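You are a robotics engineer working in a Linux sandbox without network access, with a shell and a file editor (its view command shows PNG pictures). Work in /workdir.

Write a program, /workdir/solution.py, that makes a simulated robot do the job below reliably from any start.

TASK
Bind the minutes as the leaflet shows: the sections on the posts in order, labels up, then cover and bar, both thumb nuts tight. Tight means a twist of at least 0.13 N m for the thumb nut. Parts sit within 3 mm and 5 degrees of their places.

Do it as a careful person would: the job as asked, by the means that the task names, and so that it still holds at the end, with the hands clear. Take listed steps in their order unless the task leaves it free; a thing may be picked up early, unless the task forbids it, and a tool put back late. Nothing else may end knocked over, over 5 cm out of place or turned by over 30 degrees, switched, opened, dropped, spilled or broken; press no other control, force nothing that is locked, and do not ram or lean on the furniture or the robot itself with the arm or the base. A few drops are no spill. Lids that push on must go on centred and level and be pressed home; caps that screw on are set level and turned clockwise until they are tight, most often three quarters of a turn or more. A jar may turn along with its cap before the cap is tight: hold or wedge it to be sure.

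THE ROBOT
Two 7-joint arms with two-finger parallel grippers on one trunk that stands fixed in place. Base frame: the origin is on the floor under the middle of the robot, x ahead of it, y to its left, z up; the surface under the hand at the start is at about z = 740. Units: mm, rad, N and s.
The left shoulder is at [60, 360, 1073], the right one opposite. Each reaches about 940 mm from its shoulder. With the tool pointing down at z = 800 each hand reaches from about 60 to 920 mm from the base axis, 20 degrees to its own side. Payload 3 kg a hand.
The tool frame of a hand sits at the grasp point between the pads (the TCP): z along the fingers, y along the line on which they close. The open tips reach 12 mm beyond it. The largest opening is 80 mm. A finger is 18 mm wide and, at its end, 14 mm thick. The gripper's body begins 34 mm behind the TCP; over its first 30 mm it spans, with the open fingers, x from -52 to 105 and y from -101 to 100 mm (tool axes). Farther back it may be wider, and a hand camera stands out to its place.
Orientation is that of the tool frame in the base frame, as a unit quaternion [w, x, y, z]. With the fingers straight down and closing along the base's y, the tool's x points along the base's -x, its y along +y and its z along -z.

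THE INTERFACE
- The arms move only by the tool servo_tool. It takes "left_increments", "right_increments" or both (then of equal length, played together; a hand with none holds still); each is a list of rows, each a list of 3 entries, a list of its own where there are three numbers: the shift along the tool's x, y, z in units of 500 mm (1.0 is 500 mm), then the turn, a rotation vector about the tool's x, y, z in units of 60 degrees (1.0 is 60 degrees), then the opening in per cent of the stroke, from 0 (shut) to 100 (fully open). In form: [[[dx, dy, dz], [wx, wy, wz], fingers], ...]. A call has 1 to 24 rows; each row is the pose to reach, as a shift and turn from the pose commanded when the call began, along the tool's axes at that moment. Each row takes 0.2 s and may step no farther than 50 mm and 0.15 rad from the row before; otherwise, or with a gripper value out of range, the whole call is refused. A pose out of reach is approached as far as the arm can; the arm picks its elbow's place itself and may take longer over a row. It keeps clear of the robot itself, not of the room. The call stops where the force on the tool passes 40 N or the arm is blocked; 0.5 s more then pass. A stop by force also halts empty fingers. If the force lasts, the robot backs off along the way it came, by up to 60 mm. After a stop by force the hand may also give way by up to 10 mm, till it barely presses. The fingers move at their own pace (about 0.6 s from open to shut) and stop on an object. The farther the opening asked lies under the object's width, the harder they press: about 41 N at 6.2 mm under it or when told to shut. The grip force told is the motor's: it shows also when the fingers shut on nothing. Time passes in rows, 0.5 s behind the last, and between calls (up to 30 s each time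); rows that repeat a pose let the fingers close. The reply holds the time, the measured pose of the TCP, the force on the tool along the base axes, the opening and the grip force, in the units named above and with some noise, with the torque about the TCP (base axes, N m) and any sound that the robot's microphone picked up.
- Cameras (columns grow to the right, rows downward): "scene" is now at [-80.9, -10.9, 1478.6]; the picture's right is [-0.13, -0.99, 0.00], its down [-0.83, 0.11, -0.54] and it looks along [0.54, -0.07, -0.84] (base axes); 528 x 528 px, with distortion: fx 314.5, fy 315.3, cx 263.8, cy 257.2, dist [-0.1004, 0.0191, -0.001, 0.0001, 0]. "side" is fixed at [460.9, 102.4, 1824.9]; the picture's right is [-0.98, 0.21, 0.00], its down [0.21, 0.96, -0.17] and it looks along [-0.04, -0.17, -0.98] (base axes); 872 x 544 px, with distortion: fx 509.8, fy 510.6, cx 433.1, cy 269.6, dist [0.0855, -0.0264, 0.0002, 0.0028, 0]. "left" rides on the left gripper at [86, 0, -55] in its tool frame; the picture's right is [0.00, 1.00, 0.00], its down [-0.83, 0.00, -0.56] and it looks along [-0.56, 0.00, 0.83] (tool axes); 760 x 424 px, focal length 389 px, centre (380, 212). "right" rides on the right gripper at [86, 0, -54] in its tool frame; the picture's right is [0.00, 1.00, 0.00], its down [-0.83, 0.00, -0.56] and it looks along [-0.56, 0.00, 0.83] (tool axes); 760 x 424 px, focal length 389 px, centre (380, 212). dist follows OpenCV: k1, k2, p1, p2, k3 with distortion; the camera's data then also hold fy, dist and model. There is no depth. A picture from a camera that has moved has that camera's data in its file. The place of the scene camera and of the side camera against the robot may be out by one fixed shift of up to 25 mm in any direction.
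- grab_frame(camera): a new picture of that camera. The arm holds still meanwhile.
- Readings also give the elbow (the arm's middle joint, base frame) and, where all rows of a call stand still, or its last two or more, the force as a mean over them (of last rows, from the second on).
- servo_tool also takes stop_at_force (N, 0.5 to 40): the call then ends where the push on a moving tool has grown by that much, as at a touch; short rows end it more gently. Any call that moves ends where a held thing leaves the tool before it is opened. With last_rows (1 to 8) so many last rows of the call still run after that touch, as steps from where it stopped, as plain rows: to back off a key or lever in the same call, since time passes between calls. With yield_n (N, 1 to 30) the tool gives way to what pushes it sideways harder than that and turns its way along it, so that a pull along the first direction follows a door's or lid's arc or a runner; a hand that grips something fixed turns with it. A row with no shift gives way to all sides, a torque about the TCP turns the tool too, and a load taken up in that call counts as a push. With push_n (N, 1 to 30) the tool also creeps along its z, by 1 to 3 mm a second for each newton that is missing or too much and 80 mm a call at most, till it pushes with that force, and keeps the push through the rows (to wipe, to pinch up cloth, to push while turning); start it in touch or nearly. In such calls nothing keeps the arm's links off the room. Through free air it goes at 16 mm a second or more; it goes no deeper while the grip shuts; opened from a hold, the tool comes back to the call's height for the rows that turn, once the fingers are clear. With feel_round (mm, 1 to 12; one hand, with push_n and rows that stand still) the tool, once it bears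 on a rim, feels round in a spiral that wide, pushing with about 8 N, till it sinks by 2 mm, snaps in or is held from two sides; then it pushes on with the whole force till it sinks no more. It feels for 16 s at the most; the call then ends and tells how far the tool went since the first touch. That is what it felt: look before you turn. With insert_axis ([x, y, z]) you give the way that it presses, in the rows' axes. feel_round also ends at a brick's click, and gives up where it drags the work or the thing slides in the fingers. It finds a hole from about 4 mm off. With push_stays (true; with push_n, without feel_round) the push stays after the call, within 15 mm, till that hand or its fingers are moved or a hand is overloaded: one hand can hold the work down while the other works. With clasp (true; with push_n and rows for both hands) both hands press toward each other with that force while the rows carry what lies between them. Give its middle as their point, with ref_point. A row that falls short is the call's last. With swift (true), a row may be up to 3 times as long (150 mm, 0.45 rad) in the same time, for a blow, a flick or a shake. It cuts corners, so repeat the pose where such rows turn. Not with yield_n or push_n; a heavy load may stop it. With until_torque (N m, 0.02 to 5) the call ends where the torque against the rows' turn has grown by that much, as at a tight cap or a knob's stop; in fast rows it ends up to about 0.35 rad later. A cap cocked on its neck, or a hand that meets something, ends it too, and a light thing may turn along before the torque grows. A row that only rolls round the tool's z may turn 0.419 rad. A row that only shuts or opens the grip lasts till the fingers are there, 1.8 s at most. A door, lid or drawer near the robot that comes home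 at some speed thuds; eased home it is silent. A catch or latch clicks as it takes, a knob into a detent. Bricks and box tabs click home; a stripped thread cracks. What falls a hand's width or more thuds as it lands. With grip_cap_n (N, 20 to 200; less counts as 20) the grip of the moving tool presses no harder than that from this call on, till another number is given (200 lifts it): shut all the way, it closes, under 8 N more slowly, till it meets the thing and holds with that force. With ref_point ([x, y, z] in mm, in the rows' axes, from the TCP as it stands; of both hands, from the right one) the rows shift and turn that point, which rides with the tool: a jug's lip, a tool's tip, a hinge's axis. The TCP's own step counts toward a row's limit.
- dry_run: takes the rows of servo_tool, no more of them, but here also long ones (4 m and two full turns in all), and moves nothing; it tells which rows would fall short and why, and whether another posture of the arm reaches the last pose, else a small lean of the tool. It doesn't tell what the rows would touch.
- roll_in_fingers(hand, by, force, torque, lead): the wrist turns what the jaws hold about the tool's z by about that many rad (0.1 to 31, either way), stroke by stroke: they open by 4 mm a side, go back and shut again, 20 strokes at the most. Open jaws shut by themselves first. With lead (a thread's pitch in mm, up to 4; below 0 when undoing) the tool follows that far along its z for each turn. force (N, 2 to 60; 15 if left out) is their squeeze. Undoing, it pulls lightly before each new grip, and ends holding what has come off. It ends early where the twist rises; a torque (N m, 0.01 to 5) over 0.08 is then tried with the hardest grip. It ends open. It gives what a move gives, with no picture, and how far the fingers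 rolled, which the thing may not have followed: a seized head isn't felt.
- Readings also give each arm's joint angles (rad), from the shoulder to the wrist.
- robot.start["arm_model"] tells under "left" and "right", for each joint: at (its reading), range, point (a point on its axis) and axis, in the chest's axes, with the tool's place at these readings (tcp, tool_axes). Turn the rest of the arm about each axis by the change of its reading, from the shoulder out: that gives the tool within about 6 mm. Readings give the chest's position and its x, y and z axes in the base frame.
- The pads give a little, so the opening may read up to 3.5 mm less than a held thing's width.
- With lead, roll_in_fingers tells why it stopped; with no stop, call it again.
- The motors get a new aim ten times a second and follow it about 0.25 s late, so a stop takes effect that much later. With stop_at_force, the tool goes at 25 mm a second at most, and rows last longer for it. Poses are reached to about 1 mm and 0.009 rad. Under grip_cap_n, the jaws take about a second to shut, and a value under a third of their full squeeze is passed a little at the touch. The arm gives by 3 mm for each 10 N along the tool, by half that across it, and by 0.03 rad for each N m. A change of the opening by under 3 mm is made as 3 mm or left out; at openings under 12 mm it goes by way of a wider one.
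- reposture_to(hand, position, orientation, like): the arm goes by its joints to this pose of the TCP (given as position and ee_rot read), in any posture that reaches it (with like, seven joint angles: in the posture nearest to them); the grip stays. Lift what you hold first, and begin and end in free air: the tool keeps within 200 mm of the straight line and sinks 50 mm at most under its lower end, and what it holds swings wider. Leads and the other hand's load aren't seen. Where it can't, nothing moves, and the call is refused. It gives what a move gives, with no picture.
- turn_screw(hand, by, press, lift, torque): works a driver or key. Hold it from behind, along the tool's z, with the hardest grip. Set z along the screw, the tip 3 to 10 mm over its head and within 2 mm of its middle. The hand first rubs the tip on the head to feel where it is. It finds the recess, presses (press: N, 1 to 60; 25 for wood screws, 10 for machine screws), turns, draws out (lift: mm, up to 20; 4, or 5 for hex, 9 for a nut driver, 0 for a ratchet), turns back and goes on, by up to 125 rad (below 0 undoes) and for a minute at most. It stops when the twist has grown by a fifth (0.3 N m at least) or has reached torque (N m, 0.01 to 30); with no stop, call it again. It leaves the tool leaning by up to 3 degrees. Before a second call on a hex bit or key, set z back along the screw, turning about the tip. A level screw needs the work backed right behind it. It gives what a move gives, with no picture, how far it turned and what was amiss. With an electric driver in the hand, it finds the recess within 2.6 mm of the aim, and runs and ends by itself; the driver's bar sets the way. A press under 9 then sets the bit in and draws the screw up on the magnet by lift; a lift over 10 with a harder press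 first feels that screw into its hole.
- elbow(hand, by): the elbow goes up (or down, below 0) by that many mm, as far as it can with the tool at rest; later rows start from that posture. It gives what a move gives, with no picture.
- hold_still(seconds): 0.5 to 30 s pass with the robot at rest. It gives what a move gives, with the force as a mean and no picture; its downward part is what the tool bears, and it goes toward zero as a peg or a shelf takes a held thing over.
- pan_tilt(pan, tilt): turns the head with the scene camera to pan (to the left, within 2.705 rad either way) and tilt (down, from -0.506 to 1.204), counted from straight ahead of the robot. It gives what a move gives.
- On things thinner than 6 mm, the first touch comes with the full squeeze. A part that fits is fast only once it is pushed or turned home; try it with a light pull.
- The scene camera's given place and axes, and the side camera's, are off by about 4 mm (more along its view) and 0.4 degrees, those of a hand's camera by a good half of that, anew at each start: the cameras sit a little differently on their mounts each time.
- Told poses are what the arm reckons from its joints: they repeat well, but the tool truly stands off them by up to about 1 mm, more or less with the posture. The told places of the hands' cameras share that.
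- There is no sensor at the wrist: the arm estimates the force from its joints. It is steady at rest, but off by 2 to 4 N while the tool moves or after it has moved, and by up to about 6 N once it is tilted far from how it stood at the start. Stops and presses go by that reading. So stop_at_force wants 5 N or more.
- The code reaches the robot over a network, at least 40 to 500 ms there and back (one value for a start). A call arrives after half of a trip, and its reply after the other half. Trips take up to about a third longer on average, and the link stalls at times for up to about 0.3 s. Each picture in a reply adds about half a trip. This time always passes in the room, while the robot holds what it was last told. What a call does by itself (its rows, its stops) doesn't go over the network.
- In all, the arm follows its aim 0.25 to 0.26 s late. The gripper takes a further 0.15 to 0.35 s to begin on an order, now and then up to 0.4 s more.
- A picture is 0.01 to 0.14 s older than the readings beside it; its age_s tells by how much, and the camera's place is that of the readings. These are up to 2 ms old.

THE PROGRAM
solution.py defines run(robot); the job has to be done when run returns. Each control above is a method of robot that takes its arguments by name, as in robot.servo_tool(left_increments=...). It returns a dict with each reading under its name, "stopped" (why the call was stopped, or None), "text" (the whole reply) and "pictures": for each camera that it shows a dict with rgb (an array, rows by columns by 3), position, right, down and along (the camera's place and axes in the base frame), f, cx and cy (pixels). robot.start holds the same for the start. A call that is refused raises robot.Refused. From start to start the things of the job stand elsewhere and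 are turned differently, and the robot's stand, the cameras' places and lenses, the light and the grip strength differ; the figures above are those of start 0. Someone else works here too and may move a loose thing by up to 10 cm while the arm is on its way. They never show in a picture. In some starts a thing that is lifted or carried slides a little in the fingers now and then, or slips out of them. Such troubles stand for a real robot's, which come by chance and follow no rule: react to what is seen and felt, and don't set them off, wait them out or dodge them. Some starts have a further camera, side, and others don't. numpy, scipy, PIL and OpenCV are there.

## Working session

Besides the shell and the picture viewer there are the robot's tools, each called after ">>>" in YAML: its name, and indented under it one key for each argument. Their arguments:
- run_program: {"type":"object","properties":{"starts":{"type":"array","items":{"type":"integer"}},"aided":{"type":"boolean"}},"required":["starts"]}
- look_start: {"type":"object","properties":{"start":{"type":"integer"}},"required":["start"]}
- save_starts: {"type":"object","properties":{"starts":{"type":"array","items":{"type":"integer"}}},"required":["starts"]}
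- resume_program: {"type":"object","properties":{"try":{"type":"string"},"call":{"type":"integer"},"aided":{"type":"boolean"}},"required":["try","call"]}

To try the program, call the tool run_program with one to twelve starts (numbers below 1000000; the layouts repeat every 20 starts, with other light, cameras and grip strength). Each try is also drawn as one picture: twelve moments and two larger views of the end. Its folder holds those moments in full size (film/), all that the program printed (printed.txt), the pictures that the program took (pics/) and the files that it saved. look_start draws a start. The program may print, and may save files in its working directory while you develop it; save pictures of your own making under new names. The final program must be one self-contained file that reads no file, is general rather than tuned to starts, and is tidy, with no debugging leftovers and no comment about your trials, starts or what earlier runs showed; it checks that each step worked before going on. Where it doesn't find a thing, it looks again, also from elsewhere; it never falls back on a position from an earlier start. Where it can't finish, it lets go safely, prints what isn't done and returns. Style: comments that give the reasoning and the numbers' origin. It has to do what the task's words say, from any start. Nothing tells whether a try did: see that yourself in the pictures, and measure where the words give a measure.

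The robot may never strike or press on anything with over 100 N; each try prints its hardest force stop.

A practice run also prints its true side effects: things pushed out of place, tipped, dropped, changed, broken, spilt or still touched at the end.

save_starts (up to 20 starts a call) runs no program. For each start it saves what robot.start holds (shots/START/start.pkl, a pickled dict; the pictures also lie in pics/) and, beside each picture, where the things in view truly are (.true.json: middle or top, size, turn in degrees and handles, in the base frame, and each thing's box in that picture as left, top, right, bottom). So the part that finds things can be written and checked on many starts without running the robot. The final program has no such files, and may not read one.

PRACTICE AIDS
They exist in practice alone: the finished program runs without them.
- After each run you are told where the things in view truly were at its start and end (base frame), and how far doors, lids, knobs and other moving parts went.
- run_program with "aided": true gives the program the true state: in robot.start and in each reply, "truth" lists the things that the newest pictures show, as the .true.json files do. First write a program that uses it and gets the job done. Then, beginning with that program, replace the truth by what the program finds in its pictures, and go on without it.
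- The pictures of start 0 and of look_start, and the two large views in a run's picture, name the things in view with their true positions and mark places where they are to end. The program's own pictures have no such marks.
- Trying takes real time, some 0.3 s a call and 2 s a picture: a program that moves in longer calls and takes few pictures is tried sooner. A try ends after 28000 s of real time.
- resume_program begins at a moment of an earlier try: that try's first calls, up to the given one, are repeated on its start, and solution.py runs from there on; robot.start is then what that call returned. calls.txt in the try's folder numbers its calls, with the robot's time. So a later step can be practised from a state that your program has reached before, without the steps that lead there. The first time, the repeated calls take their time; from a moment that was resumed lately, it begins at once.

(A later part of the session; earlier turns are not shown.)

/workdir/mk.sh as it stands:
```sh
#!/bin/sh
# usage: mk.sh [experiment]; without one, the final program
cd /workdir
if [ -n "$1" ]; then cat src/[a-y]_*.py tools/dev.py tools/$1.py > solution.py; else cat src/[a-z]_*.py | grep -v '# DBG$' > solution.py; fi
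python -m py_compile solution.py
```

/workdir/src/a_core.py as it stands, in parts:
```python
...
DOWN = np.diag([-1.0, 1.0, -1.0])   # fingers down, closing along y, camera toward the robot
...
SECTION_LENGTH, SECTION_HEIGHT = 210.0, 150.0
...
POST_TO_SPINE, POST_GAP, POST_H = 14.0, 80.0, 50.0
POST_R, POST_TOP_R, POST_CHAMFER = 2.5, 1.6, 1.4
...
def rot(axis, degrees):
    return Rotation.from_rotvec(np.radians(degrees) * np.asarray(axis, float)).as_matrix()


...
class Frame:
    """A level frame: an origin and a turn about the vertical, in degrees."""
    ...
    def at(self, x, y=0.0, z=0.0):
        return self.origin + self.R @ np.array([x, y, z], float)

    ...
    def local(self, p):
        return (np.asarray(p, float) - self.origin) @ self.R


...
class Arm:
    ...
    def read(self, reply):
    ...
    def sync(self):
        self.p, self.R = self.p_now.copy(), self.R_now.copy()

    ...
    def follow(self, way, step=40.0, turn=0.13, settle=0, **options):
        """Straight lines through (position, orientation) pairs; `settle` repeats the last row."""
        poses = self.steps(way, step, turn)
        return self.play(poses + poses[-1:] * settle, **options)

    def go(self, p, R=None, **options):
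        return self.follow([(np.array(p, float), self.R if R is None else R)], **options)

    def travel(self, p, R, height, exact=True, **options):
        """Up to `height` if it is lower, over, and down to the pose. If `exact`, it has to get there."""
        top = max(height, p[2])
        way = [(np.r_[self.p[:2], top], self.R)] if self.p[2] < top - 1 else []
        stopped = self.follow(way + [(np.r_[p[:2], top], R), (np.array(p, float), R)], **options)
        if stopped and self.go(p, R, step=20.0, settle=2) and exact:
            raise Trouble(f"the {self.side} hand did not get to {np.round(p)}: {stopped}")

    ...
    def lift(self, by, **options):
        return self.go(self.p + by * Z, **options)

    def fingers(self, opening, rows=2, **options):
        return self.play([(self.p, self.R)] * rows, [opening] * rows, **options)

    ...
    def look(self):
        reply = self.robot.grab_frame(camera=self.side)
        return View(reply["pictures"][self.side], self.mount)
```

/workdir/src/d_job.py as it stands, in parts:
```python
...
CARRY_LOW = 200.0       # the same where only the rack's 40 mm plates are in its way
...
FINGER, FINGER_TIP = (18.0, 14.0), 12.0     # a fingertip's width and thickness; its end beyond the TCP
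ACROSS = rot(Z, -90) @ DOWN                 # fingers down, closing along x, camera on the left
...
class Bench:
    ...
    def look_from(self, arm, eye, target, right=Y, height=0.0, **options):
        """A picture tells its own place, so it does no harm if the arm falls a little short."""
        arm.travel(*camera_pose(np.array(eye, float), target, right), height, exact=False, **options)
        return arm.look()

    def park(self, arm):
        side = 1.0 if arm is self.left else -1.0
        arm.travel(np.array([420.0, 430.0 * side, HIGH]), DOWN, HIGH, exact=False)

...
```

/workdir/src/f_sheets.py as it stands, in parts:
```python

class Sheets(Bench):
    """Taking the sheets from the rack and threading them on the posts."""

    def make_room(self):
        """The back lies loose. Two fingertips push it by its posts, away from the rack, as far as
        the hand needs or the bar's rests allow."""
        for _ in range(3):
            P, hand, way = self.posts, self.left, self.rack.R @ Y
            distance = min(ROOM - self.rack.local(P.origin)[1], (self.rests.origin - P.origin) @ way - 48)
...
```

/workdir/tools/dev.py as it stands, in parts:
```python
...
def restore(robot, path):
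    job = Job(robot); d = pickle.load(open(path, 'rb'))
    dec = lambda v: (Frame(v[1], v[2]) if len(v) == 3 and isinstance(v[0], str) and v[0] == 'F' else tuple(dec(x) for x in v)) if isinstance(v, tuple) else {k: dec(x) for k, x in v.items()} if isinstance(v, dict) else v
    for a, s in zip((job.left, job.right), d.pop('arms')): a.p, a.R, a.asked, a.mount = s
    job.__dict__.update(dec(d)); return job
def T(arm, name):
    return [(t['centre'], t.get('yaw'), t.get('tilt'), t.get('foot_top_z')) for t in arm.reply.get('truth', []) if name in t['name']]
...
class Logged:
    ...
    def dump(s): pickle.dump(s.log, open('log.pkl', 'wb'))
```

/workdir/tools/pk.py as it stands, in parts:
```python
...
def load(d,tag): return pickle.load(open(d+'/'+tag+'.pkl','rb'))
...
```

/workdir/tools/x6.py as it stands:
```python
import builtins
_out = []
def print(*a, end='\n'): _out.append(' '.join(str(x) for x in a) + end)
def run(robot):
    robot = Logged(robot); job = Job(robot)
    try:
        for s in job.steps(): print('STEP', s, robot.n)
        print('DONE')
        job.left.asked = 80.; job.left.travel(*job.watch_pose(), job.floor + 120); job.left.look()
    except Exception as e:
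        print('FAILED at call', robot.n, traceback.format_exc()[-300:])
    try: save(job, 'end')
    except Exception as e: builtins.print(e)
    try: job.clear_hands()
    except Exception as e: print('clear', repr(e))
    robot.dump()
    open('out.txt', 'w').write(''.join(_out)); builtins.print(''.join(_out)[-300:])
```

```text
posts [-0.2  0.6  0.3] 0.2 [0.69, 0.7]
flat [-0.38  0.24] 0.21 1.0
edge [ 0.  -0.5  0. ] 0.81
DROP at [ -17.86 -198.66  175.2 ] tilt 0.0
!! 124 play2 None ['heard: thud']
fell green Done 124
saved end clock 210.7
Traceback (most recent call last):
  File "solution.py", line 1277, in run
    robot.dump(); open('out.txt', 'w').write(''.join(_out))
                                                     ^^^^
NameError: name '_out' is not defined

start 106: the program crashed; ended at 97 s after 60 calls; force stops 0; side effects: none; picture: runs/031_start106/film.png
truly, at the start (base frame, mm): orange section middle [458.0, -318.0, 829.0], turned 31.0 degrees; purple section middle [458.0, -435.0, 829.0], turned 31.0 degrees; blue section middle [458.0, -240.0, 829.0], turned 30.0 degrees; green section middle [458.0, -357.0, 829.0], turned 30.0 degrees; yellow section middle [458.0, -279.0, 829.0], turned 29.0 degrees; red section middle [458.0, -396.0, 829.0], turned 29.0 degrees; binder cover middle [458.0, -474.0, 825.0], turned -45.0 degrees; clamp bar middle [468.0, 110.0, 763.0], turned -90.0 degrees; thumb nut middle [573.0, 180.0, 756.0], turned -161.0 degrees; thumb nut middle [557.0, 43.0, 756.0], turned -68.0 degrees; binder back middle [473.0, -80.0, 774.0], turned -90.0 degrees; white plug middle [635.0, -654.0, 747.0], turned -90.0 degrees; binding board middle [438.0, -100.0, 764.0], turned -90.0 degrees; white lead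 middle [544.0, -690.0, 743.0]; loudspeaker middle [763.0, -650.0, 816.0], turned -90.0 degrees; binder leaflet middle [741.0, 5.0, 873.0], turned -92.0 degrees
truly, at the end (base frame, mm): orange section middle [476.0, -126.0, 754.0], turned -90.0 degrees; purple section middle [458.0, -435.0, 829.0], turned 39.0 degrees; blue section middle [458.0, -240.0, 829.0], turned 39.0 degrees; green section middle [458.0, -357.0, 829.0], turned 38.0 degrees; yellow section middle [458.0, -279.0, 829.0], turned 38.0 degrees; red section middle [458.0, -396.0, 829.0], turned 37.0 degrees; binder cover middle [458.0, -474.0, 825.0], turned -42.0 degrees; clamp bar middle [468.0, 110.0, 763.0], turned -90.0 degrees; thumb nut middle [573.0, 180.0, 756.0], turned -161.0 degrees; thumb nut middle [470.0, 211.0, 756.0], turned -69.0 degrees; binder back middle [473.0, 0.0, 774.0], turned -90.0 degrees; binding board middle [438.0, -100.0, 764.0], turned -90.0 degrees; binder leaflet middle [741.0, 5.0, 873.0], turned -92.0 degrees
calibration [ -0.07  -0.01   0.13  -0.     0.    -0.   473.31 -17.05 795.67  -0.03] 1.8
calibration [ -0.09   0.06   0.1   -0.     0.    -0.   473.34 -17.06 795.69  -0.02] 1.7
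calibration [ -0.05   1.07  -1.94  -0.     0.    -0.   473.34 -17.03 798.36   0.02]
['orange', 'purple', 'blue', 'green', 'yellow', 'red']
strip [470.01 110.65 764.4 ] -0.204193115234375 [0.72, 0.71]
nut [-2.73 -0.12  0.  ] 0.62
nut grip 22.8 [-0.69 -0.    2.2 ] 34.3
rack [ 456.4  -236.53  898.36] 0.01577709575249394 [ 3.  4.  7. 16. 11. 17.] [-18.  50. -86.  18.  84. -50.]
posts [0.1 0.3 0.1] -0.05 [0.7, 0.75]
posts [-0.1  0.6  0.3] 0.06 [0.7, 0.76]
edge [ 0.  -1.5  0. ] 0.8
DROP at [   0.   -154.62  135.52] tilt 28.0
fell orange Done 51
saved end clock 80.2
Traceback (most recent call last):
  File "solution.py", line 1277, in run
    robot.dump(); open('out.txt', 'w').write(''.join(_out))
                                                     ^^^^
NameError: name '_out' is not defined

start 107: the program crashed; ended at 149 s after 81 calls; force stops 0; side effects: none; picture: runs/031_start107/film.png
truly, at the start (base frame, mm): orange section middle [608.0, -268.0, 829.0], turned 37.0 degrees; purple section middle [608.0, -385.0, 829.0], turned 36.0 degrees; blue section middle [608.0, -190.0, 829.0], turned 36.0 degrees; green section middle [608.0, -307.0, 829.0], turned 35.0 degrees; yellow section middle [608.0, -229.0, 829.0], turned 34.0 degrees; red section middle [608.0, -346.0, 829.0], turned 34.0 degrees; binder cover middle [608.0, -424.0, 825.0], turned -49.0 degrees; clamp bar middle [618.0, 160.0, 763.0], turned -90.0 degrees; thumb nut middle [689.0, 273.0, 756.0], turned 87.0 degrees; thumb nut middle [606.0, 212.0, 756.0], turned 91.0 degrees; binder back middle [623.0, -30.0, 774.0], turned -90.0 degrees; binder leaflet middle [897.0, -31.0, 873.0], turned -100.0 degrees; binding board middle [588.0, -50.0, 764.0], turned -90.0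 degrees; white lead middle [694.0, -640.0, 743.0]
truly, at the end (base frame, mm): orange section middle [622.0, 45.0, 755.0], turned -90.0 degrees; purple section middle [622.0, 26.0, 760.0], turned 90.0 degrees; blue section middle [608.0, -190.0, 829.0], turned 48.0 degrees; green section middle [608.0, -307.0, 829.0], turned 47.0 degrees; yellow section middle [608.0, -229.0, 829.0], turned 46.0 degrees; red section middle [608.0, -346.0, 829.0], turned 46.0 degrees; binder cover middle [608.0, -424.0, 825.0], turned -30.0 degrees; clamp bar middle [618.0, 160.0, 763.0], turned -90.0 degrees; thumb nut middle [689.0, 273.0, 756.0], turned 86.0 degrees; thumb nut middle [620.0, 259.0, 756.0], turned 91.0 degrees; binder back middle [622.0, 51.0, 774.0], turned -90.0 degrees; binding board middle [588.0, -50.0, 764.0], turned -90.0 degrees; binder leaflet middle [897.0, -31.0, 873.0], turned -100.0 degrees
calibration [  1.08  -1.23  -4.17  -0.    -0.    -0.   622.94  31.17 796.53  -0.05] 1.7
calibration [  1.11  -1.27  -4.23  -0.    -0.    -0.   622.97  31.17 796.34  -0.03] 1.7
calibration [  1.14  -0.41  -5.99  -0.01  -0.    -0.   622.97  31.2  798.67  -0.01]
['orange', 'purple', 'blue', 'green', 'yellow', 'red']
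strip [619.58 158.7  764.7 ] -0.12928009033203125 [0.75, 0.74]
nut [-1.73  0.19  0.  ] 0.68
nut grip 23.2 [-0.01  0.02  2.6 ] 22.2
rack [ 606.94 -188.3   898.67] -0.008100290991721187 [ 2.  1.  8. 16. 11. 19.] [-18.  50. -88.  16.  82. -52.]
posts [-0.   0.3  0.6] -0.09 [0.79, 0.83]
posts [-0.3 -0.3  0.4] -0.05 [0.8, 0.8]
edge [-0.  -1.5  0. ] 0.81
holes [ 0.9 -9.8 19.2] [ 0.9 -1.8 -0.8] 0.43 0.69 [0.5 1.5 0.3]
posts [-0.   0.1  0.1] -0.18 [0.68, 0.77]
holes [0.3 1.4 4.6] [0.3 0.3 0.6] -0.26 0.69 [-0.1  0.3  1.1]
holes [-0.1 -1.2 -3. ] [-0.1  0.5 -0.1] -0.11 0.65 [1.2 1.2 3. ]
posts [-0.2  2.4  0.4] -0.39 [0.72, 0.73]
flat [ 0.5 -0.6] 0.22 1.0
edge [-0. -2.  0.] 0.81
DROP at [  -0. -170.  150.] tilt 1.0
fell purple Done 71
saved end clock 130.7
Traceback (most recent call last):
  File "solution.py", line 1277, in run
    robot.dump(); open('out.txt', 'w').write(''.join(_out))
                                                     ^^^^
NameError: name '_out' is not defined

start 108: the program crashed; ended at 92 s after 51 calls; force stops 0; side effects: none; picture: runs/031_start108/film.png
truly, at the start (base frame, mm): orange section middle [608.0, -218.0, 829.0], turned 39.0 degrees; purple section middle [608.0, -335.0, 829.0], turned 38.0 degrees; blue section middle [608.0, -140.0, 829.0], turned 37.0 degrees; green section middle [608.0, -257.0, 829.0], turned 37.0 degrees; yellow section middle [608.0, -179.0, 829.0], turned 36.0 degrees; red section middle [608.0, -296.0, 829.0], turned 35.0 degrees; binder cover middle [608.0, -374.0, 825.0], turned -49.0 degrees; clamp bar middle [618.0, 210.0, 763.0], turned -90.0 degrees; thumb nut middle [561.0, 369.0, 756.0], turned -42.0 degrees; thumb nut middle [708.0, 307.0, 756.0], turned -145.0 degrees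; binder back middle [623.0, 20.0, 774.0], turned -90.0 degrees; binding board middle [588.0, 0.0, 764.0], turned -90.0 degrees; binder leaflet middle [910.0, 56.0, 873.0], turned -97.0 degrees
truly, at the end (base frame, mm): orange section middle [626.0, 24.0, 755.0], turned -89.0 degrees; purple section middle [608.0, -335.0, 829.0], turned 43.0 degrees; blue section middle [608.0, -140.0, 829.0], turned 42.0 degrees; green section middle [608.0, -257.0, 829.0], turned 42.0 degrees; yellow section middle [608.0, -179.0, 829.0], turned 41.0 degrees; red section middle [608.0, -296.0, 829.0], turned 41.0 degrees; binder cover middle [608.0, -374.0, 825.0], turned -43.0 degrees; clamp bar middle [618.0, 210.0, 763.0], turned -90.0 degrees; thumb nut middle [561.0, 369.0, 756.0], turned -43.0 degrees; thumb nut middle [708.0, 307.0, 756.0], turned -145.0 degrees; binder back middle [624.0, 99.0, 774.0], turned -90.0 degrees; binding board middle [588.0, 0.0, 764.0], turned -90.0 degrees; binder leaflet middle [910.0, 56.0, 873.0], turned -97.0 degrees
calibration [ -0.14   1.18   4.09   0.     0.    -0.   623.61  82.47 798.61   0.06] 2.7
calibration [ -0.11   1.27   4.16   0.     0.    -0.   623.58  82.45 798.69   0.06] 2.7
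calibration [ -0.1    1.54   3.63  -0.     0.    -0.   623.58  82.47 799.39   0.07]
['orange', 'purple', 'blue', 'green', 'yellow', 'red']
strip [619.16 210.86 765.4 ] -0.04811859130859375 [0.69, 0.66]
rack [ 604.84 -139.56  899.39] 0.06767480077804547 [1. 7. 7. 9. 5. 9.] [-16.  50. -86.  18.  82. -50.]
posts [0.1 0.2 0.4] -0.06 [0.63, 0.69]
posts [0.7 1.1 0.2] -0.31 [0.64, 0.68]
edge [ 0.  -2.5  0. ] 0.8
DROP at [  -0.   -132.49  114.79] tilt 55.0
fell orange Done 41
saved end clock 73.2
Traceback (most recent call last):
  File "solution.py", line 1277, in run
    robot.dump(); open('out.txt', 'w').write(''.join(_out))
                                                     ^^^^
NameError: name '_out' is not defined

start 109: the program crashed; ended at 186 s after 105 calls; force stops 0; side effects: none; picture: runs/031_start109/film.png
truly, at the start (base frame, mm): orange section middle [608.0, -268.0, 829.0], turned 33.0 degrees; purple section middle [608.0, -385.0, 829.0], turned 32.0 degrees; blue section middle [608.0, -190.0, 829.0], turned 31.0 degrees; green section middle [608.0, -307.0, 829.0], turned 31.0 degrees; yellow section middle [608.0, -229.0, 829.0], turned 31.0 degrees; red section middle [608.0, -346.0, 829.0], turned 30.0 degrees; binder cover middle [608.0, -424.0, 825.0], turned -46.0 degrees; clamp bar middle [618.0, 160.0, 763.0], turned -90.0 degrees; thumb nut middle [713.0, 313.0, 756.0], turned 110.0 degrees; thumb nut middle [698.0, 95.0, 756.0], turned -105.0 degrees; binder back middle [623.0, -30.0, 774.0], turned -90.0 degrees; binding board middle [588.0, -50.0, 764.0], turned -90.0 degrees
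truly, at the end (base frame, mm): orange section middle [623.0, 44.0, 755.0], turned -90.0 degrees; purple section middle [624.0, -34.0, 760.0], turned -90.0 degrees; blue section middle [608.0, -190.0, 829.0], turned 46.0 degrees; green section middle [608.0, -307.0, 829.0], turned 45.0 degrees; yellow section middle [608.0, -229.0, 829.0], turned 45.0 degrees; red section middle [608.0, -346.0, 829.0], turned 44.0 degrees; binder cover middle [608.0, -424.0, 825.0], turned -31.0 degrees; clamp bar middle [618.0, 160.0, 763.0], turned -90.0 degrees; thumb nut middle [713.0, 313.0, 756.0], turned 110.0 degrees; thumb nut middle [617.0, 259.0, 756.0], turned -109.0 degrees; binder back middle [623.0, 50.0, 774.0], turned -90.0 degrees; binding board middle [588.0, -50.0, 764.0], turned -90.0 degrees; binder leaflet middle [881.0, -14.0, 873.0], turned -91.0 degrees
calibration [  0.86   0.93   0.08  -0.    -0.    -0.   622.84  31.23 796.93   0.38] 1.2
calibration [  0.85   1.01   0.02  -0.    -0.    -0.   622.89  31.23 797.01   0.38] 1.1
calibration [  0.86   1.5   -0.95  -0.    -0.    -0.   622.89  31.25 798.28   0.4 ]
['orange', 'purple', 'blue', 'green', 'yellow', 'red']
strip [617.93 157.83 764.3 ] 0.16726984083652496 [0.74, 0.7]
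nut [-1.72 -0.07  0.  ] 0.7
nut grip 22.5 [-0.    0.01  2.8 ] 37.0
!! 28 pick_nut stopped in row 5 (left hand): the held thing left the tool; the commanded pose is now the  []
DROPPED
nut [-81.8    8.04   0.  ] 0.69
nut [-1.84  0.26  0.  ] 0.69
nut grip 23.0 [-0.    0.44  2.7 ] 37.0
!! 42 pick_nut stopped in row 5 (left hand): the held thing left the tool; the commanded pose is now the  []
DROPPED
nut [-1.15  0.63  0.  ] 0.69
nut grip 22.8 [ 0.   -0.27  2.4 ] 36.6
rack [ 605.46 -190.88  898.28] 0.4035752057835278 [ 0.  9.  9.  8.  8. 10.] [-18.  50. -86.  16.  82. -52.]
posts [0.  0.1 0.3] 0.08 [0.72, 0.74]
posts [ 0.2 -0.9  0.3] 0.02 [0.73, 0.77]
edge [-0. -1.  0.] 0.79
holes [ 2.3 -8.7 19.5] [ 2.3 -0.7 -0.5] 0.1 0.63 [ 1.7 -0.3  1.8]
posts [-0.1  0.1 -0.2] 0.01 [0.62, 0.68]
holes [-0.5  0.6  3.9] [-0.6 -0.1 -0.1] 0.09 0.66 [1.2 0.  0.8]
holes [ 0.5 -1.8 -3. ] [ 0.4  0.3 -0.1] 0.03 0.62 [-0.2  2.7  2.2]
posts [-0.4  3.2  0.3] -0.04 [0.67, 0.7]
flat [ 0.43 -0.52] 0.22 1.0
edge [-0. -1.  0.] 0.79
DROP at [   0.   -143.08  124.66] tilt 48.0
fell purple Done 95
saved end clock 168.7
Traceback (most recent call last):
  File "solution.py", line 1277, in run
    robot.dump(); open('out.txt', 'w').write(''.join(_out))
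                                                     ^^^^
NameError: name '_out' is not defined

start 110: the program crashed; ended at 114 s after 64 calls; force stops 0; side effects: none; picture: runs/031_start110/film.png
truly, at the start (base frame, mm): orange section middle [408.0, -118.0, 829.0], turned 40.0 degrees; purple section middle [408.0, -235.0, 829.0], turned 39.0 degrees; blue section middle [408.0, -40.0, 829.0], turned 39.0 degrees; green section middle [408.0, -157.0, 829.0], turned 38.0 degrees; yellow section middle [408.0, -79.0, 829.0], turned 37.0 degrees; red section middle [408.0, -196.0, 829.0], turned 37.0 degrees; binder cover middle [408.0, -274.0, 825.0], turned -53.0 degrees; clamp bar middle [418.0, 310.0, 763.0], turned -90.0 degrees; thumb nut middle [382.0, 487.0, 756.0], turned -36.0 degrees; thumb nut middle [418.0, 257.0, 756.0], turned 144.0 degrees; binder leaflet middle [668.0, 167.0, 873.0], turned -90.0 degrees; binder back middle [423.0, 120.0, 774.0], turned -90.0 degrees; binding board middle [388.0, 100.0, 764.0], turned -90.0 degrees; loudspeaker middle [713.0, -450.0, 816.0], turned -90.0 degrees; white plug middle [585.0, -454.0, 747.0], turned -90.0 degrees; white lead middle [494.0, -490.0, 743.0]
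truly, at the end (base frame, mm): orange section middle [437.0, 46.0, 771.0], turned 92.0 degrees; purple section middle [408.0, -235.0, 829.0], turned 43.0 degrees; blue section middle [408.0, -40.0, 829.0], turned -74.0 degrees; green section middle [408.0, -157.0, 829.0], turned 42.0 degrees; yellow section middle [408.0, -79.0, 829.0], turned 41.0 degrees; red section middle [408.0, -196.0, 829.0], turned 40.0 degrees; binder cover middle [408.0, -274.0, 825.0], turned -45.0 degrees; clamp bar middle [418.0, 310.0, 763.0], turned -90.0 degrees; thumb nut middle [382.0, 487.0, 756.0], turned -36.0 degrees; thumb nut middle [418.0, 409.0, 756.0], turned 151.0 degrees; binder back middle [424.0, 198.0, 774.0], turned -90.0 degrees; binding board middle [388.0, 100.0, 764.0], turned -90.0 degrees; binder leaflet middle [668.0, 167.0, 873.0], turned -90.0 degrees; white lead middle [494.0, -490.0, 743.0]; white plug middle [585.0, -454.0, 747.0], turned -90.0 degrees; white plug middle [585.0, -526.0, 747.0], turned -90.0 degrees
calibration [  0.37  -0.26  -1.59   0.    -0.    -0.   423.34 181.23 797.63  -0.  ] 1.3
calibration [  0.41  -0.22  -1.65   0.    -0.    -0.   423.31 181.27 797.64  -0.  ] 1.3
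calibration [  0.42   0.07  -2.22  -0.    -0.    -0.   423.31 181.28 798.38   0.01]
['orange', 'purple', 'blue', 'green', 'yellow', 'red']
strip [418.89 308.34 764.4 ] -0.1373748779296875 [0.77, 0.74]
nut [-94.71 -32.94   0.  ] 0.73
nut [-1.26  0.51  0.  ] 0.67
nut grip 23.0 [-0.22  0.38  2.2 ] 43.8
rack [408.36 -38.22 898.38] 0.012623341030200122 [ 3.  6.  7. 12.  4.  9.] [-18.  50. -88.  16.  82. -50.]
posts [-0.2  0.2 -0. ] -0.1 [0.79, 0.8]
posts [ 1.1 -0.6  0.1] -0.64 [0.79, 0.84]
edge [ 0. -1.  0.] 0.81
DROP at [ -12.09 -340.39  276.02] tilt 0.0
fell orange Done 55
saved end clock 97.3
Traceback (most recent call last):
  File "solution.py", line 1277, in run
    robot.dump(); open('out.txt', 'w').write(''.join(_out))
                                                     ^^^^
NameError: name '_out' is not defined

start 111: the program crashed; ended at 88 s after 49 calls; force stops 0; side effects: none; picture: runs/031_start111/film.png
truly, at the start (base frame, mm): orange section middle [458.0, -118.0, 829.0], turned 40.0 degrees; purple section middle [458.0, -235.0, 829.0], turned 40.0 degrees; blue section middle [458.0, -40.0, 829.0], turned 39.0 degrees; green section middle [458.0, -157.0, 829.0], turned 38.0 degrees; yellow section middle [458.0, -79.0, 829.0], turned 38.0 degrees; red section middle [458.0, -196.0, 829.0], turned 37.0 degrees; binder cover middle [458.0, -274.0, 825.0], turned -53.0 degrees; clamp bar middle [468.0, 310.0, 763.0], turned -90.0 degrees; thumb nut middle [560.0, 374.0, 756.0], turned 86.0 degrees; thumb nut middle [341.0, 393.0, 756.0], turned 44.0 degrees; binder leaflet middle [741.0, 137.0, 873.0], turned -91.0 degrees; white plug middle [635.0, -454.0, 747.0], turned -90.0 degrees; binder back middle [473.0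, 120.0, 774.0], turned -90.0 degrees; loudspeaker middle [763.0, -450.0, 816.0], turned -90.0 degrees; white lead middle [544.0, -490.0, 743.0]; white plug middle [635.0, -526.0, 747.0], turned -90.0 degrees
truly, at the end (base frame, mm): orange section middle [478.0, 89.0, 754.0], turned -90.0 degrees; purple section middle [458.0, -235.0, 829.0], turned 44.0 degrees; blue section middle [458.0, -40.0, 829.0], turned 43.0 degrees; green section middle [458.0, -157.0, 829.0], turned 43.0 degrees; yellow section middle [458.0, -79.0, 829.0], turned 42.0 degrees; red section middle [458.0, -196.0, 829.0], turned 41.0 degrees; binder cover middle [458.0, -274.0, 825.0], turned -46.0 degrees; clamp bar middle [468.0, 310.0, 763.0], turned -90.0 degrees; thumb nut middle [560.0, 374.0, 756.0], turned 86.0 degrees; thumb nut middle [341.0, 393.0, 756.0], turned 44.0 degrees; binder back middle [473.0, 198.0, 774.0], turned -90.0 degrees; binding board middle [438.0, 100.0, 764.0], turned -90.0 degrees; binder leaflet middle [741.0, 137.0, 873.0], turned -91.0 degrees; white lead middle [544.0, -490.0, 743.0]; white plug middle [635.0, -454.0, 747.0], turned -90.0 degrees; white plug middle [635.0, -526.0, 747.0], turned -90.0 degrees
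calibration [ -1.29  -0.14  -1.    -0.    -0.    -0.   474.11 182.48 797.96  -0.11] 1.4
calibration [ -1.36  -0.12  -1.07  -0.    -0.    -0.   474.14 182.48 797.99  -0.12] 1.2
calibration [ -1.35   0.22  -1.76  -0.    -0.    -0.   474.14 182.49 798.88  -0.11]
['orange', 'purple', 'blue', 'green', 'yellow', 'red']
strip [469.   308.78 764.9 ] -0.095245361328125 [0.78, 0.75]
rack [454.72 -38.97 898.89] -0.1090801660325804 [ 1. 10. 10. 11.  7.  9.] [-18.  50. -88.  16.  82. -52.]
posts [0.1 0.4 0.4] 0.05 [0.8, 0.82]
posts [-0.3  0.1  0.3] -0.24 [0.8, 0.83]
edge [ 0. -2.  0.] 0.83
DROP at [  -0.   -150.77  131.9 ] tilt 34.0
fell orange Done 40
saved end clock 70.9
Traceback (most recent call last):
  File "solution.py", line 1277, in run
    robot.dump(); open('out.txt', 'w').write(''.join(_out))
                                                     ^^^^
NameError: name '_out' is not defined
```

```bash
cd /workdir && python - <<'EOF'
s=open('tools/x6.py').read()
a=s.index('import builtins'); b=s.index('def run')
blk=s[a:b]
open('tools/x6.py','w').write(s[:a]+s[b:])
d=open('tools/dev.py').read()
d+=blk+'''def restore_any(robot):
    import glob
    best = None
    for f in glob.glob('/workdir/runs/*/end.pkl'):
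        a = pickle.load(open(f, 'rb'))['arms']
        e = np.linalg.norm(a[0][0] - robot.start['left_position']) + np.linalg.norm(a[1][0] - robot.start['right_position'])
        if best is None or e < best[0]: best = e, f
    print('state', best)
    return restore(robot, best[1])
def finish(robot, tail=900):
    robot.dump(); open('out.txt', 'w').write(''.join(_out)); builtins.print(''.join(_out)[-tail:])
def true_sheet(job, colour, reply=None):
    reply = reply or job.robot.log[-1]['reply']
    t = [x for x in reply.get('truth', []) if (colour if colour != 'navy' else 'cover') in x['name']]
    return t[0] if t else None
'''
open('tools/dev.py','w').write(d)
s=open('tools/x9.py').read()
open('tools/x9.py','w').write(s)
EOF
cat > src/e_fallen.py <<'EOF'


class Fallen(Bench):
    """Getting hold of a sheet that has slipped out of the hand."""

    def drag(self, hand, spot, shift, turn=0.0):
        """Two fingertips press on a lying sheet at `spot` (a frame), and shift and turn it."""
        hand.asked = 50.0
        hand.travel(spot.at(0, 0, FINGER_TIP + 8), spot.R @ ACROSS, self.floor + CARRY_LOW)
        hand.lift(-20, step=4.0, stop_at_force=5)
        hand.go(hand.p + shift, rot(Z, turn) @ hand.R, step=6.0, turn=0.05, push_n=6)
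        hand.sync()
        hand.lift(60)

    def tip_up(self, edge, outward, slope, gap, thickness):
        """Turns a lying sheet up about its foot, on one pad. `edge` is the place on the lower rim."""
        hand = self.right
        side = np.cross(outward, Z)                 # tilting about it raises the edge

        def pose(rise, lean, depth, squeeze):
            radial = rot(side, rise) @ outward
            rim = edge + SECTION_HEIGHT * (radial - rot(side, slope) @ outward)
            rim = rim + thickness * (np.sin(np.radians(rise)) - np.sin(np.radians(slope))) * outward
            R = rot(side, -lean) @ Frame(edge, np.degrees(np.arctan2(*(side * np.sign(side[0]))[1::-1]))).R @ DOWN
            inward = rot(side, -lean) @ -outward
            return rim - squeeze * radial + (depth - FINGER_TIP) * R[:, 2] + 40 * inward, R
        lean = float(np.clip(np.degrees(np.arcsin(min(gap / 2 / FINGER[1], 1))), 5.5, 30))
        depth = min((gap - 15 * np.sin(np.radians(lean))) / np.cos(np.radians(lean)), 10.0)
        hand.asked = 80.0
        p, R = pose(slope, lean, depth, 0)
        hand.travel(p + 8 * outward + 8 * Z, R, self.floor + CARRY_LOW, settle=2)
        hand.lift(-9, step=3.0, settle=2)
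        print("down", hand.p_now - p, hand.force, lean, depth)  # DBG
        stopped = hand.go(hand.p - 40 * outward, step=2.0, stop_at_force=8)
        print("touch", stopped and stopped[:30], hand.p_now - p, hand.force)  # DBG
        edge = edge + ((hand.p_now - p) @ outward) * outward
        for rise in (slope + 2, slope + 5, slope + 10, slope + 15, slope + 22, 40):
            t = np.interp(rise, (slope, 40), (0, 1))
            hand.go(*pose(rise, np.interp(rise, (slope + 5, slope + 22), (lean, 35)),
                          np.interp(rise, (slope + 15, 40), (depth, 15)), np.interp(rise, (slope + 15, slope + 22), (1.0, 0))), step=3.0, turn=0.03)
            print(rise, hand.force, T(hand, self.colour))  # DBG
        hand.fingers(0.0, rows=4)
        print(hand.opening, hand.force, T(hand, self.colour))  # DBG
EOF
sed -i 's/^class Sheets(Bench)/class Sheets(Fallen)/' src/f_sheets.py
cat > tools/x10.py <<'EOF'
def run(robot):
    robot = Logged(robot); job = restore_any(robot); c = job.colour
    try:
        hand = job.right; hand.holding = False; hand.asked = 80.
        hand.lift(100)
        job.left.asked = 80.; job.park(job.left)
        job.look_from(hand, job.posts.at(-80, -150, 400), job.posts.at(0, -150), height=1000)
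        t = true_sheet(job, c); print(t)
        P = job.posts; ctr = np.array(t['centre']); 
        up = abs(t['yaw'] + 90) < 45
        if up:
            d = -(P.local(ctr)[1] + 69.5) - 2.5
            job.drag(hand, Frame(ctr + [0, 20, 2.5], 0), P.R @ [0, d + 4, 0])
            t = true_sheet(job, c); print(t, T(hand, 'back'))
            ctr = np.array(t['centre']); tab = job.slots[c][1]
            g = 0.0 if abs(tab) > 32.5 else tab - np.sign(tab) * 32.5
            job.tip_up(np.array([ctr[0] + g, ctr[1] - 69.5, job.floor + job.stack]), -Y, 0.0, job.stack, 5.0)
        hand.lift(60); print(hand.opening, T(hand, c)); job.park(job.left); job.left.look()
    except Exception as e:
        print('FAILED at call', robot.n, traceback.format_exc()[-400:])
    finish(robot, 2500)
EOF
./mk.sh x10
```

```text
(no output)
```

>>> resume_program:
  try: "031_start108"
  call: 42
  aided: true

```text
start 108: the program ran to its end; ended at 121 s after 21 calls; force stops 0; side effects: minutes orange is still touched; picture: runs/032_start108/film.png
truly, at the start (base frame, mm): orange section middle [608.0, -218.0, 829.0], turned 39.0 degrees; purple section middle [608.0, -335.0, 829.0], turned 38.0 degrees; blue section middle [608.0, -140.0, 829.0], turned 37.0 degrees; green section middle [608.0, -257.0, 829.0], turned 37.0 degrees; yellow section middle [608.0, -179.0, 829.0], turned 36.0 degrees; red section middle [608.0, -296.0, 829.0], turned 35.0 degrees; binder cover middle [608.0, -374.0, 825.0], turned -49.0 degrees; clamp bar middle [618.0, 210.0, 763.0], turned -90.0 degrees; thumb nut middle [561.0, 369.0, 756.0], turned -42.0 degrees; thumb nut middle [708.0, 307.0, 756.0], turned -145.0 degrees; binder back middle [623.0, 20.0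, 774.0], turned -90.0 degrees; binding board middle [588.0, 0.0, 764.0], turned -90.0 degrees; binder leaflet middle [910.0, 56.0, 873.0], turned -97.0 degrees
truly, at the end (base frame, mm): orange section middle [625.0, 121.0, 881.0], turned -90.0 degrees; purple section middle [608.0, -335.0, 829.0], turned 47.0 degrees; blue section middle [608.0, -140.0, 829.0], turned 46.0 degrees; green section middle [608.0, -257.0, 829.0], turned 46.0 degrees; yellow section middle [608.0, -179.0, 829.0], turned 45.0 degrees; red section middle [608.0, -296.0, 829.0], turned 44.0 degrees; binder cover middle [608.0, -374.0, 825.0], turned -47.0 degrees; clamp bar middle [618.0, 210.0, 763.0], turned -90.0 degrees; thumb nut middle [561.0, 369.0, 756.0], turned -42.0 degrees; thumb nut middle [708.0, 307.0, 756.0], turned -145.0 degrees; binder back middle [623.0, 109.0, 774.0], turned -90.0 degrees; binding board middle [588.0, 0.0, 764.0], turned -90.0 degrees; binder leaflet middle [910.0, 56.0, 873.0], turned -97.0 degrees
state (np.float64(0.940592730949737), '/workdir/runs/031_start108/end.pkl')
{'name': 'orange section', 'centre': [626.0, 24.0, 755.0], 'size': [161.0, 210.0, 5.0], 'yaw': -89.0, 'tilt': 0, 'foot_top_z': [753.0, 758.0]}
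!! 6 drag stopped in row 4 (right hand): the force on the tool changed by as much as was asked; the  []
{'name': 'orange section', 'centre': [626.0, 78.0, 755.0], 'size': [161.0, 210.0, 5.0], 'yaw': -91.0, 'tilt': 0, 'foot_top_z': [753.0, 758.0]} [([624.0, 99.0, 774.0], -90.0, 0, [749.0, 799.0])]
down [ 0.2  -7.63  0.08] [1.5 0.5 0. ] 6.150639827941038 1.4009213558088445
!! 11 tip_up stopped in row 14 (right hand): the force on the tool changed by as much as was asked; the []
touch stopped in row 14 (right hand) [ 0.7  12.17 -0.52] [ 0.  -0.6  1.5]
2.0 [ 1.6 -0.6 -1.9] [([626.0, 88.0, 758.0], -90.0, 2, [753.0, 763.0])]
5.0 [ 0.7 -1.  -0.8] [([626.0, 88.0, 763.0], -90.0, 5, [753.0, 772.0])]
10.0 [ 3.6 -2.5 -0.7] [([625.0, 89.0, 770.0], -90.0, 10, [753.0, 787.0])]
15.0 [ 0.7  0.8 -1.3] [([625.0, 91.0, 777.0], -90.0, 16, [753.0, 802.0])]
22.0 [ 1.2  2.2 -2.2] [([625.0, 93.0, 786.0], -90.0, 22, [753.0, 819.0])]
40 [ 2.2  1.5 -1.1] [([625.0, 106.0, 807.0], -90.0, 40, [753.0, 861.0])]
4.8 [ 3.3  1.4 -0.4] [([625.0, 121.0, 821.0], -90.0, 55, [753.0, 888.0])]
4.8 [([625.0, 121.0, 881.0], -90.0, 55, [813.0, 948.0])]
```

```bash
cd /workdir && python - <<'EOF'
s=open('tools/x10.py').read()
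s=s.replace("        hand.lift(60); print(","""        else:
            L = job.left; way = job.rack.R @ Y; dist = job.rack.local(P.origin)[1] - 240; touch = POST_R + FINGER[0] / 2
            low = job.stack - POST_H + FINGER_TIP + 12
            L.asked = POST_GAP - FINGER[1]
            L.travel(P.at(0, touch + 8, low), P.R @ ACROSS, P.origin[2] + 45)
            L.go(P.origin + (touch - dist) * way + low * Z, job.rack.R @ ACROSS, step=8.0)
            L.follow([(L.p + 8 * way, L.R), (L.p + 8 * way + 80 * Z, L.R)]); L.asked = 80.; job.park(L)
            job.posts = P = Frame(P.origin - dist * way, job.rack.yaw)
            t = true_sheet(job, c); print(t, T(hand, 'back')); ctr = np.array(t['centre'])
            d = job.rack.local(ctr)[1] - 80.5 - 8
            job.drag(hand, Frame(ctr + [0, 0, 2.5], 0), -way * (d + 2))
            t = true_sheet(job, c); print(t, T(hand, 'back'))
            ctr = np.array(t['centre']); tab = job.slots[c][1]
            g = 0.0 if abs(tab) > 32.5 else tab - np.sign(tab) * 32.5
            slope = np.degrees(np.arctan2(job.stack, 94.)); zz = 150 * np.sin(np.radians(slope))
            job.tip_up(np.array([ctr[0] + g, ctr[1] + 69.5, job.floor + zz]), Y, slope, zz - job.stack, 5.0)
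        hand.lift(60); print(""")
open('tools/x10.py','w').write(s)
EOF
./mk.sh x10; tail -3 runs/028_start8/calls.txt; grep -n "hold_still" runs/028_start8/calls.txt runs/031_start107/calls.txt runs/031_start105/calls.txt
```

```text
47 79.1 s servo_tool
48 80.3 s servo_tool
49 83.2 s servo_tool
runs/028_start8/calls.txt:45:45 73.2 s hold_still
runs/031_start107/calls.txt:72:72 130.7 s hold_still
runs/031_start105/calls.txt:125:125 210.7 s hold_still
```

>>> resume_program:
  try: "031_start107"
  call: 72
  aided: true

```text
start 107: the program ran to its end; ended at 153 s after 11 calls; force stops 0; side effects: none; picture: runs/033_start107/film.png
truly, at the start (base frame, mm): orange section middle [608.0, -268.0, 829.0], turned 37.0 degrees; purple section middle [608.0, -385.0, 829.0], turned 36.0 degrees; blue section middle [608.0, -190.0, 829.0], turned 36.0 degrees; green section middle [608.0, -307.0, 829.0], turned 35.0 degrees; yellow section middle [608.0, -229.0, 829.0], turned 34.0 degrees; red section middle [608.0, -346.0, 829.0], turned 34.0 degrees; binder cover middle [608.0, -424.0, 825.0], turned -49.0 degrees; clamp bar middle [618.0, 160.0, 763.0], turned -90.0 degrees; thumb nut middle [689.0, 273.0, 756.0], turned 87.0 degrees; thumb nut middle [606.0, 212.0, 756.0], turned 91.0 degrees; binder back middle [623.0, -30.0, 774.0], turned -90.0 degrees; binder leaflet middle [897.0, -31.0, 873.0], turned -100.0 degrees; binding board middle [588.0, -50.0, 764.0], turned -90.0 degrees; white lead middle [694.0, -640.0, 743.0]
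truly, at the end (base frame, mm): orange section middle [622.0, -15.0, 755.0], turned -90.0 degrees; purple section middle [622.0, -35.0, 760.0], turned 90.0 degrees; blue section middle [608.0, -190.0, 829.0], turned 45.0 degrees; green section middle [608.0, -307.0, 829.0], turned 45.0 degrees; yellow section middle [608.0, -229.0, 829.0], turned 44.0 degrees; red section middle [608.0, -346.0, 829.0], turned 44.0 degrees; binder cover middle [608.0, -424.0, 825.0], turned -30.0 degrees; clamp bar middle [618.0, 160.0, 763.0], turned -90.0 degrees; thumb nut middle [689.0, 273.0, 756.0], turned 86.0 degrees; thumb nut middle [620.0, 259.0, 756.0], turned 91.0 degrees; binder back middle [622.0, -9.0, 774.0], turned -90.0 degrees; binding board middle [588.0, -50.0, 764.0], turned -90.0 degrees; binder leaflet middle [897.0, -31.0, 873.0], turned -100.0 degrees
state (np.float64(1.0652553713471309), '/workdir/runs/031_start107/end.pkl')
{'name': 'purple section', 'centre': [622.0, 26.0, 760.0], 'size': [161.0, 210.0, 5.0], 'yaw': 90.0, 'tilt': 180, 'foot_top_z': [758.0, 763.0]}
{'name': 'purple section', 'centre': [622.0, -35.0, 760.0], 'size': [161.0, 210.0, 5.0], 'yaw': 90.0, 'tilt': 180, 'foot_top_z': [758.0, 763.0]} [([622.0, 51.0, 774.0], -90.0, 0, [749.0, 799.0])]
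FAILED at call 11 , line 775, in drag
    hand.travel(spot.at(0, 0, FINGER_TIP + 8), spot.R @ ACROSS, self.floor + CARRY_LOW)
    ~~~~~~~~~~~^^^^^^^^^^^^^^^^^^^^^^^^^^^^^^^^^^^^^^^^^^^^^^^^^^^^^^^^^^^^^^^^^^^^^^^^
  File "solution.py", line 199, in travel
    raise Trouble(f"the {self.side} hand did not get to {np.round(p)}: {stopped}")
<run_path>.Trouble: the right hand did not get to [622. -35. 782.]: fell short
```

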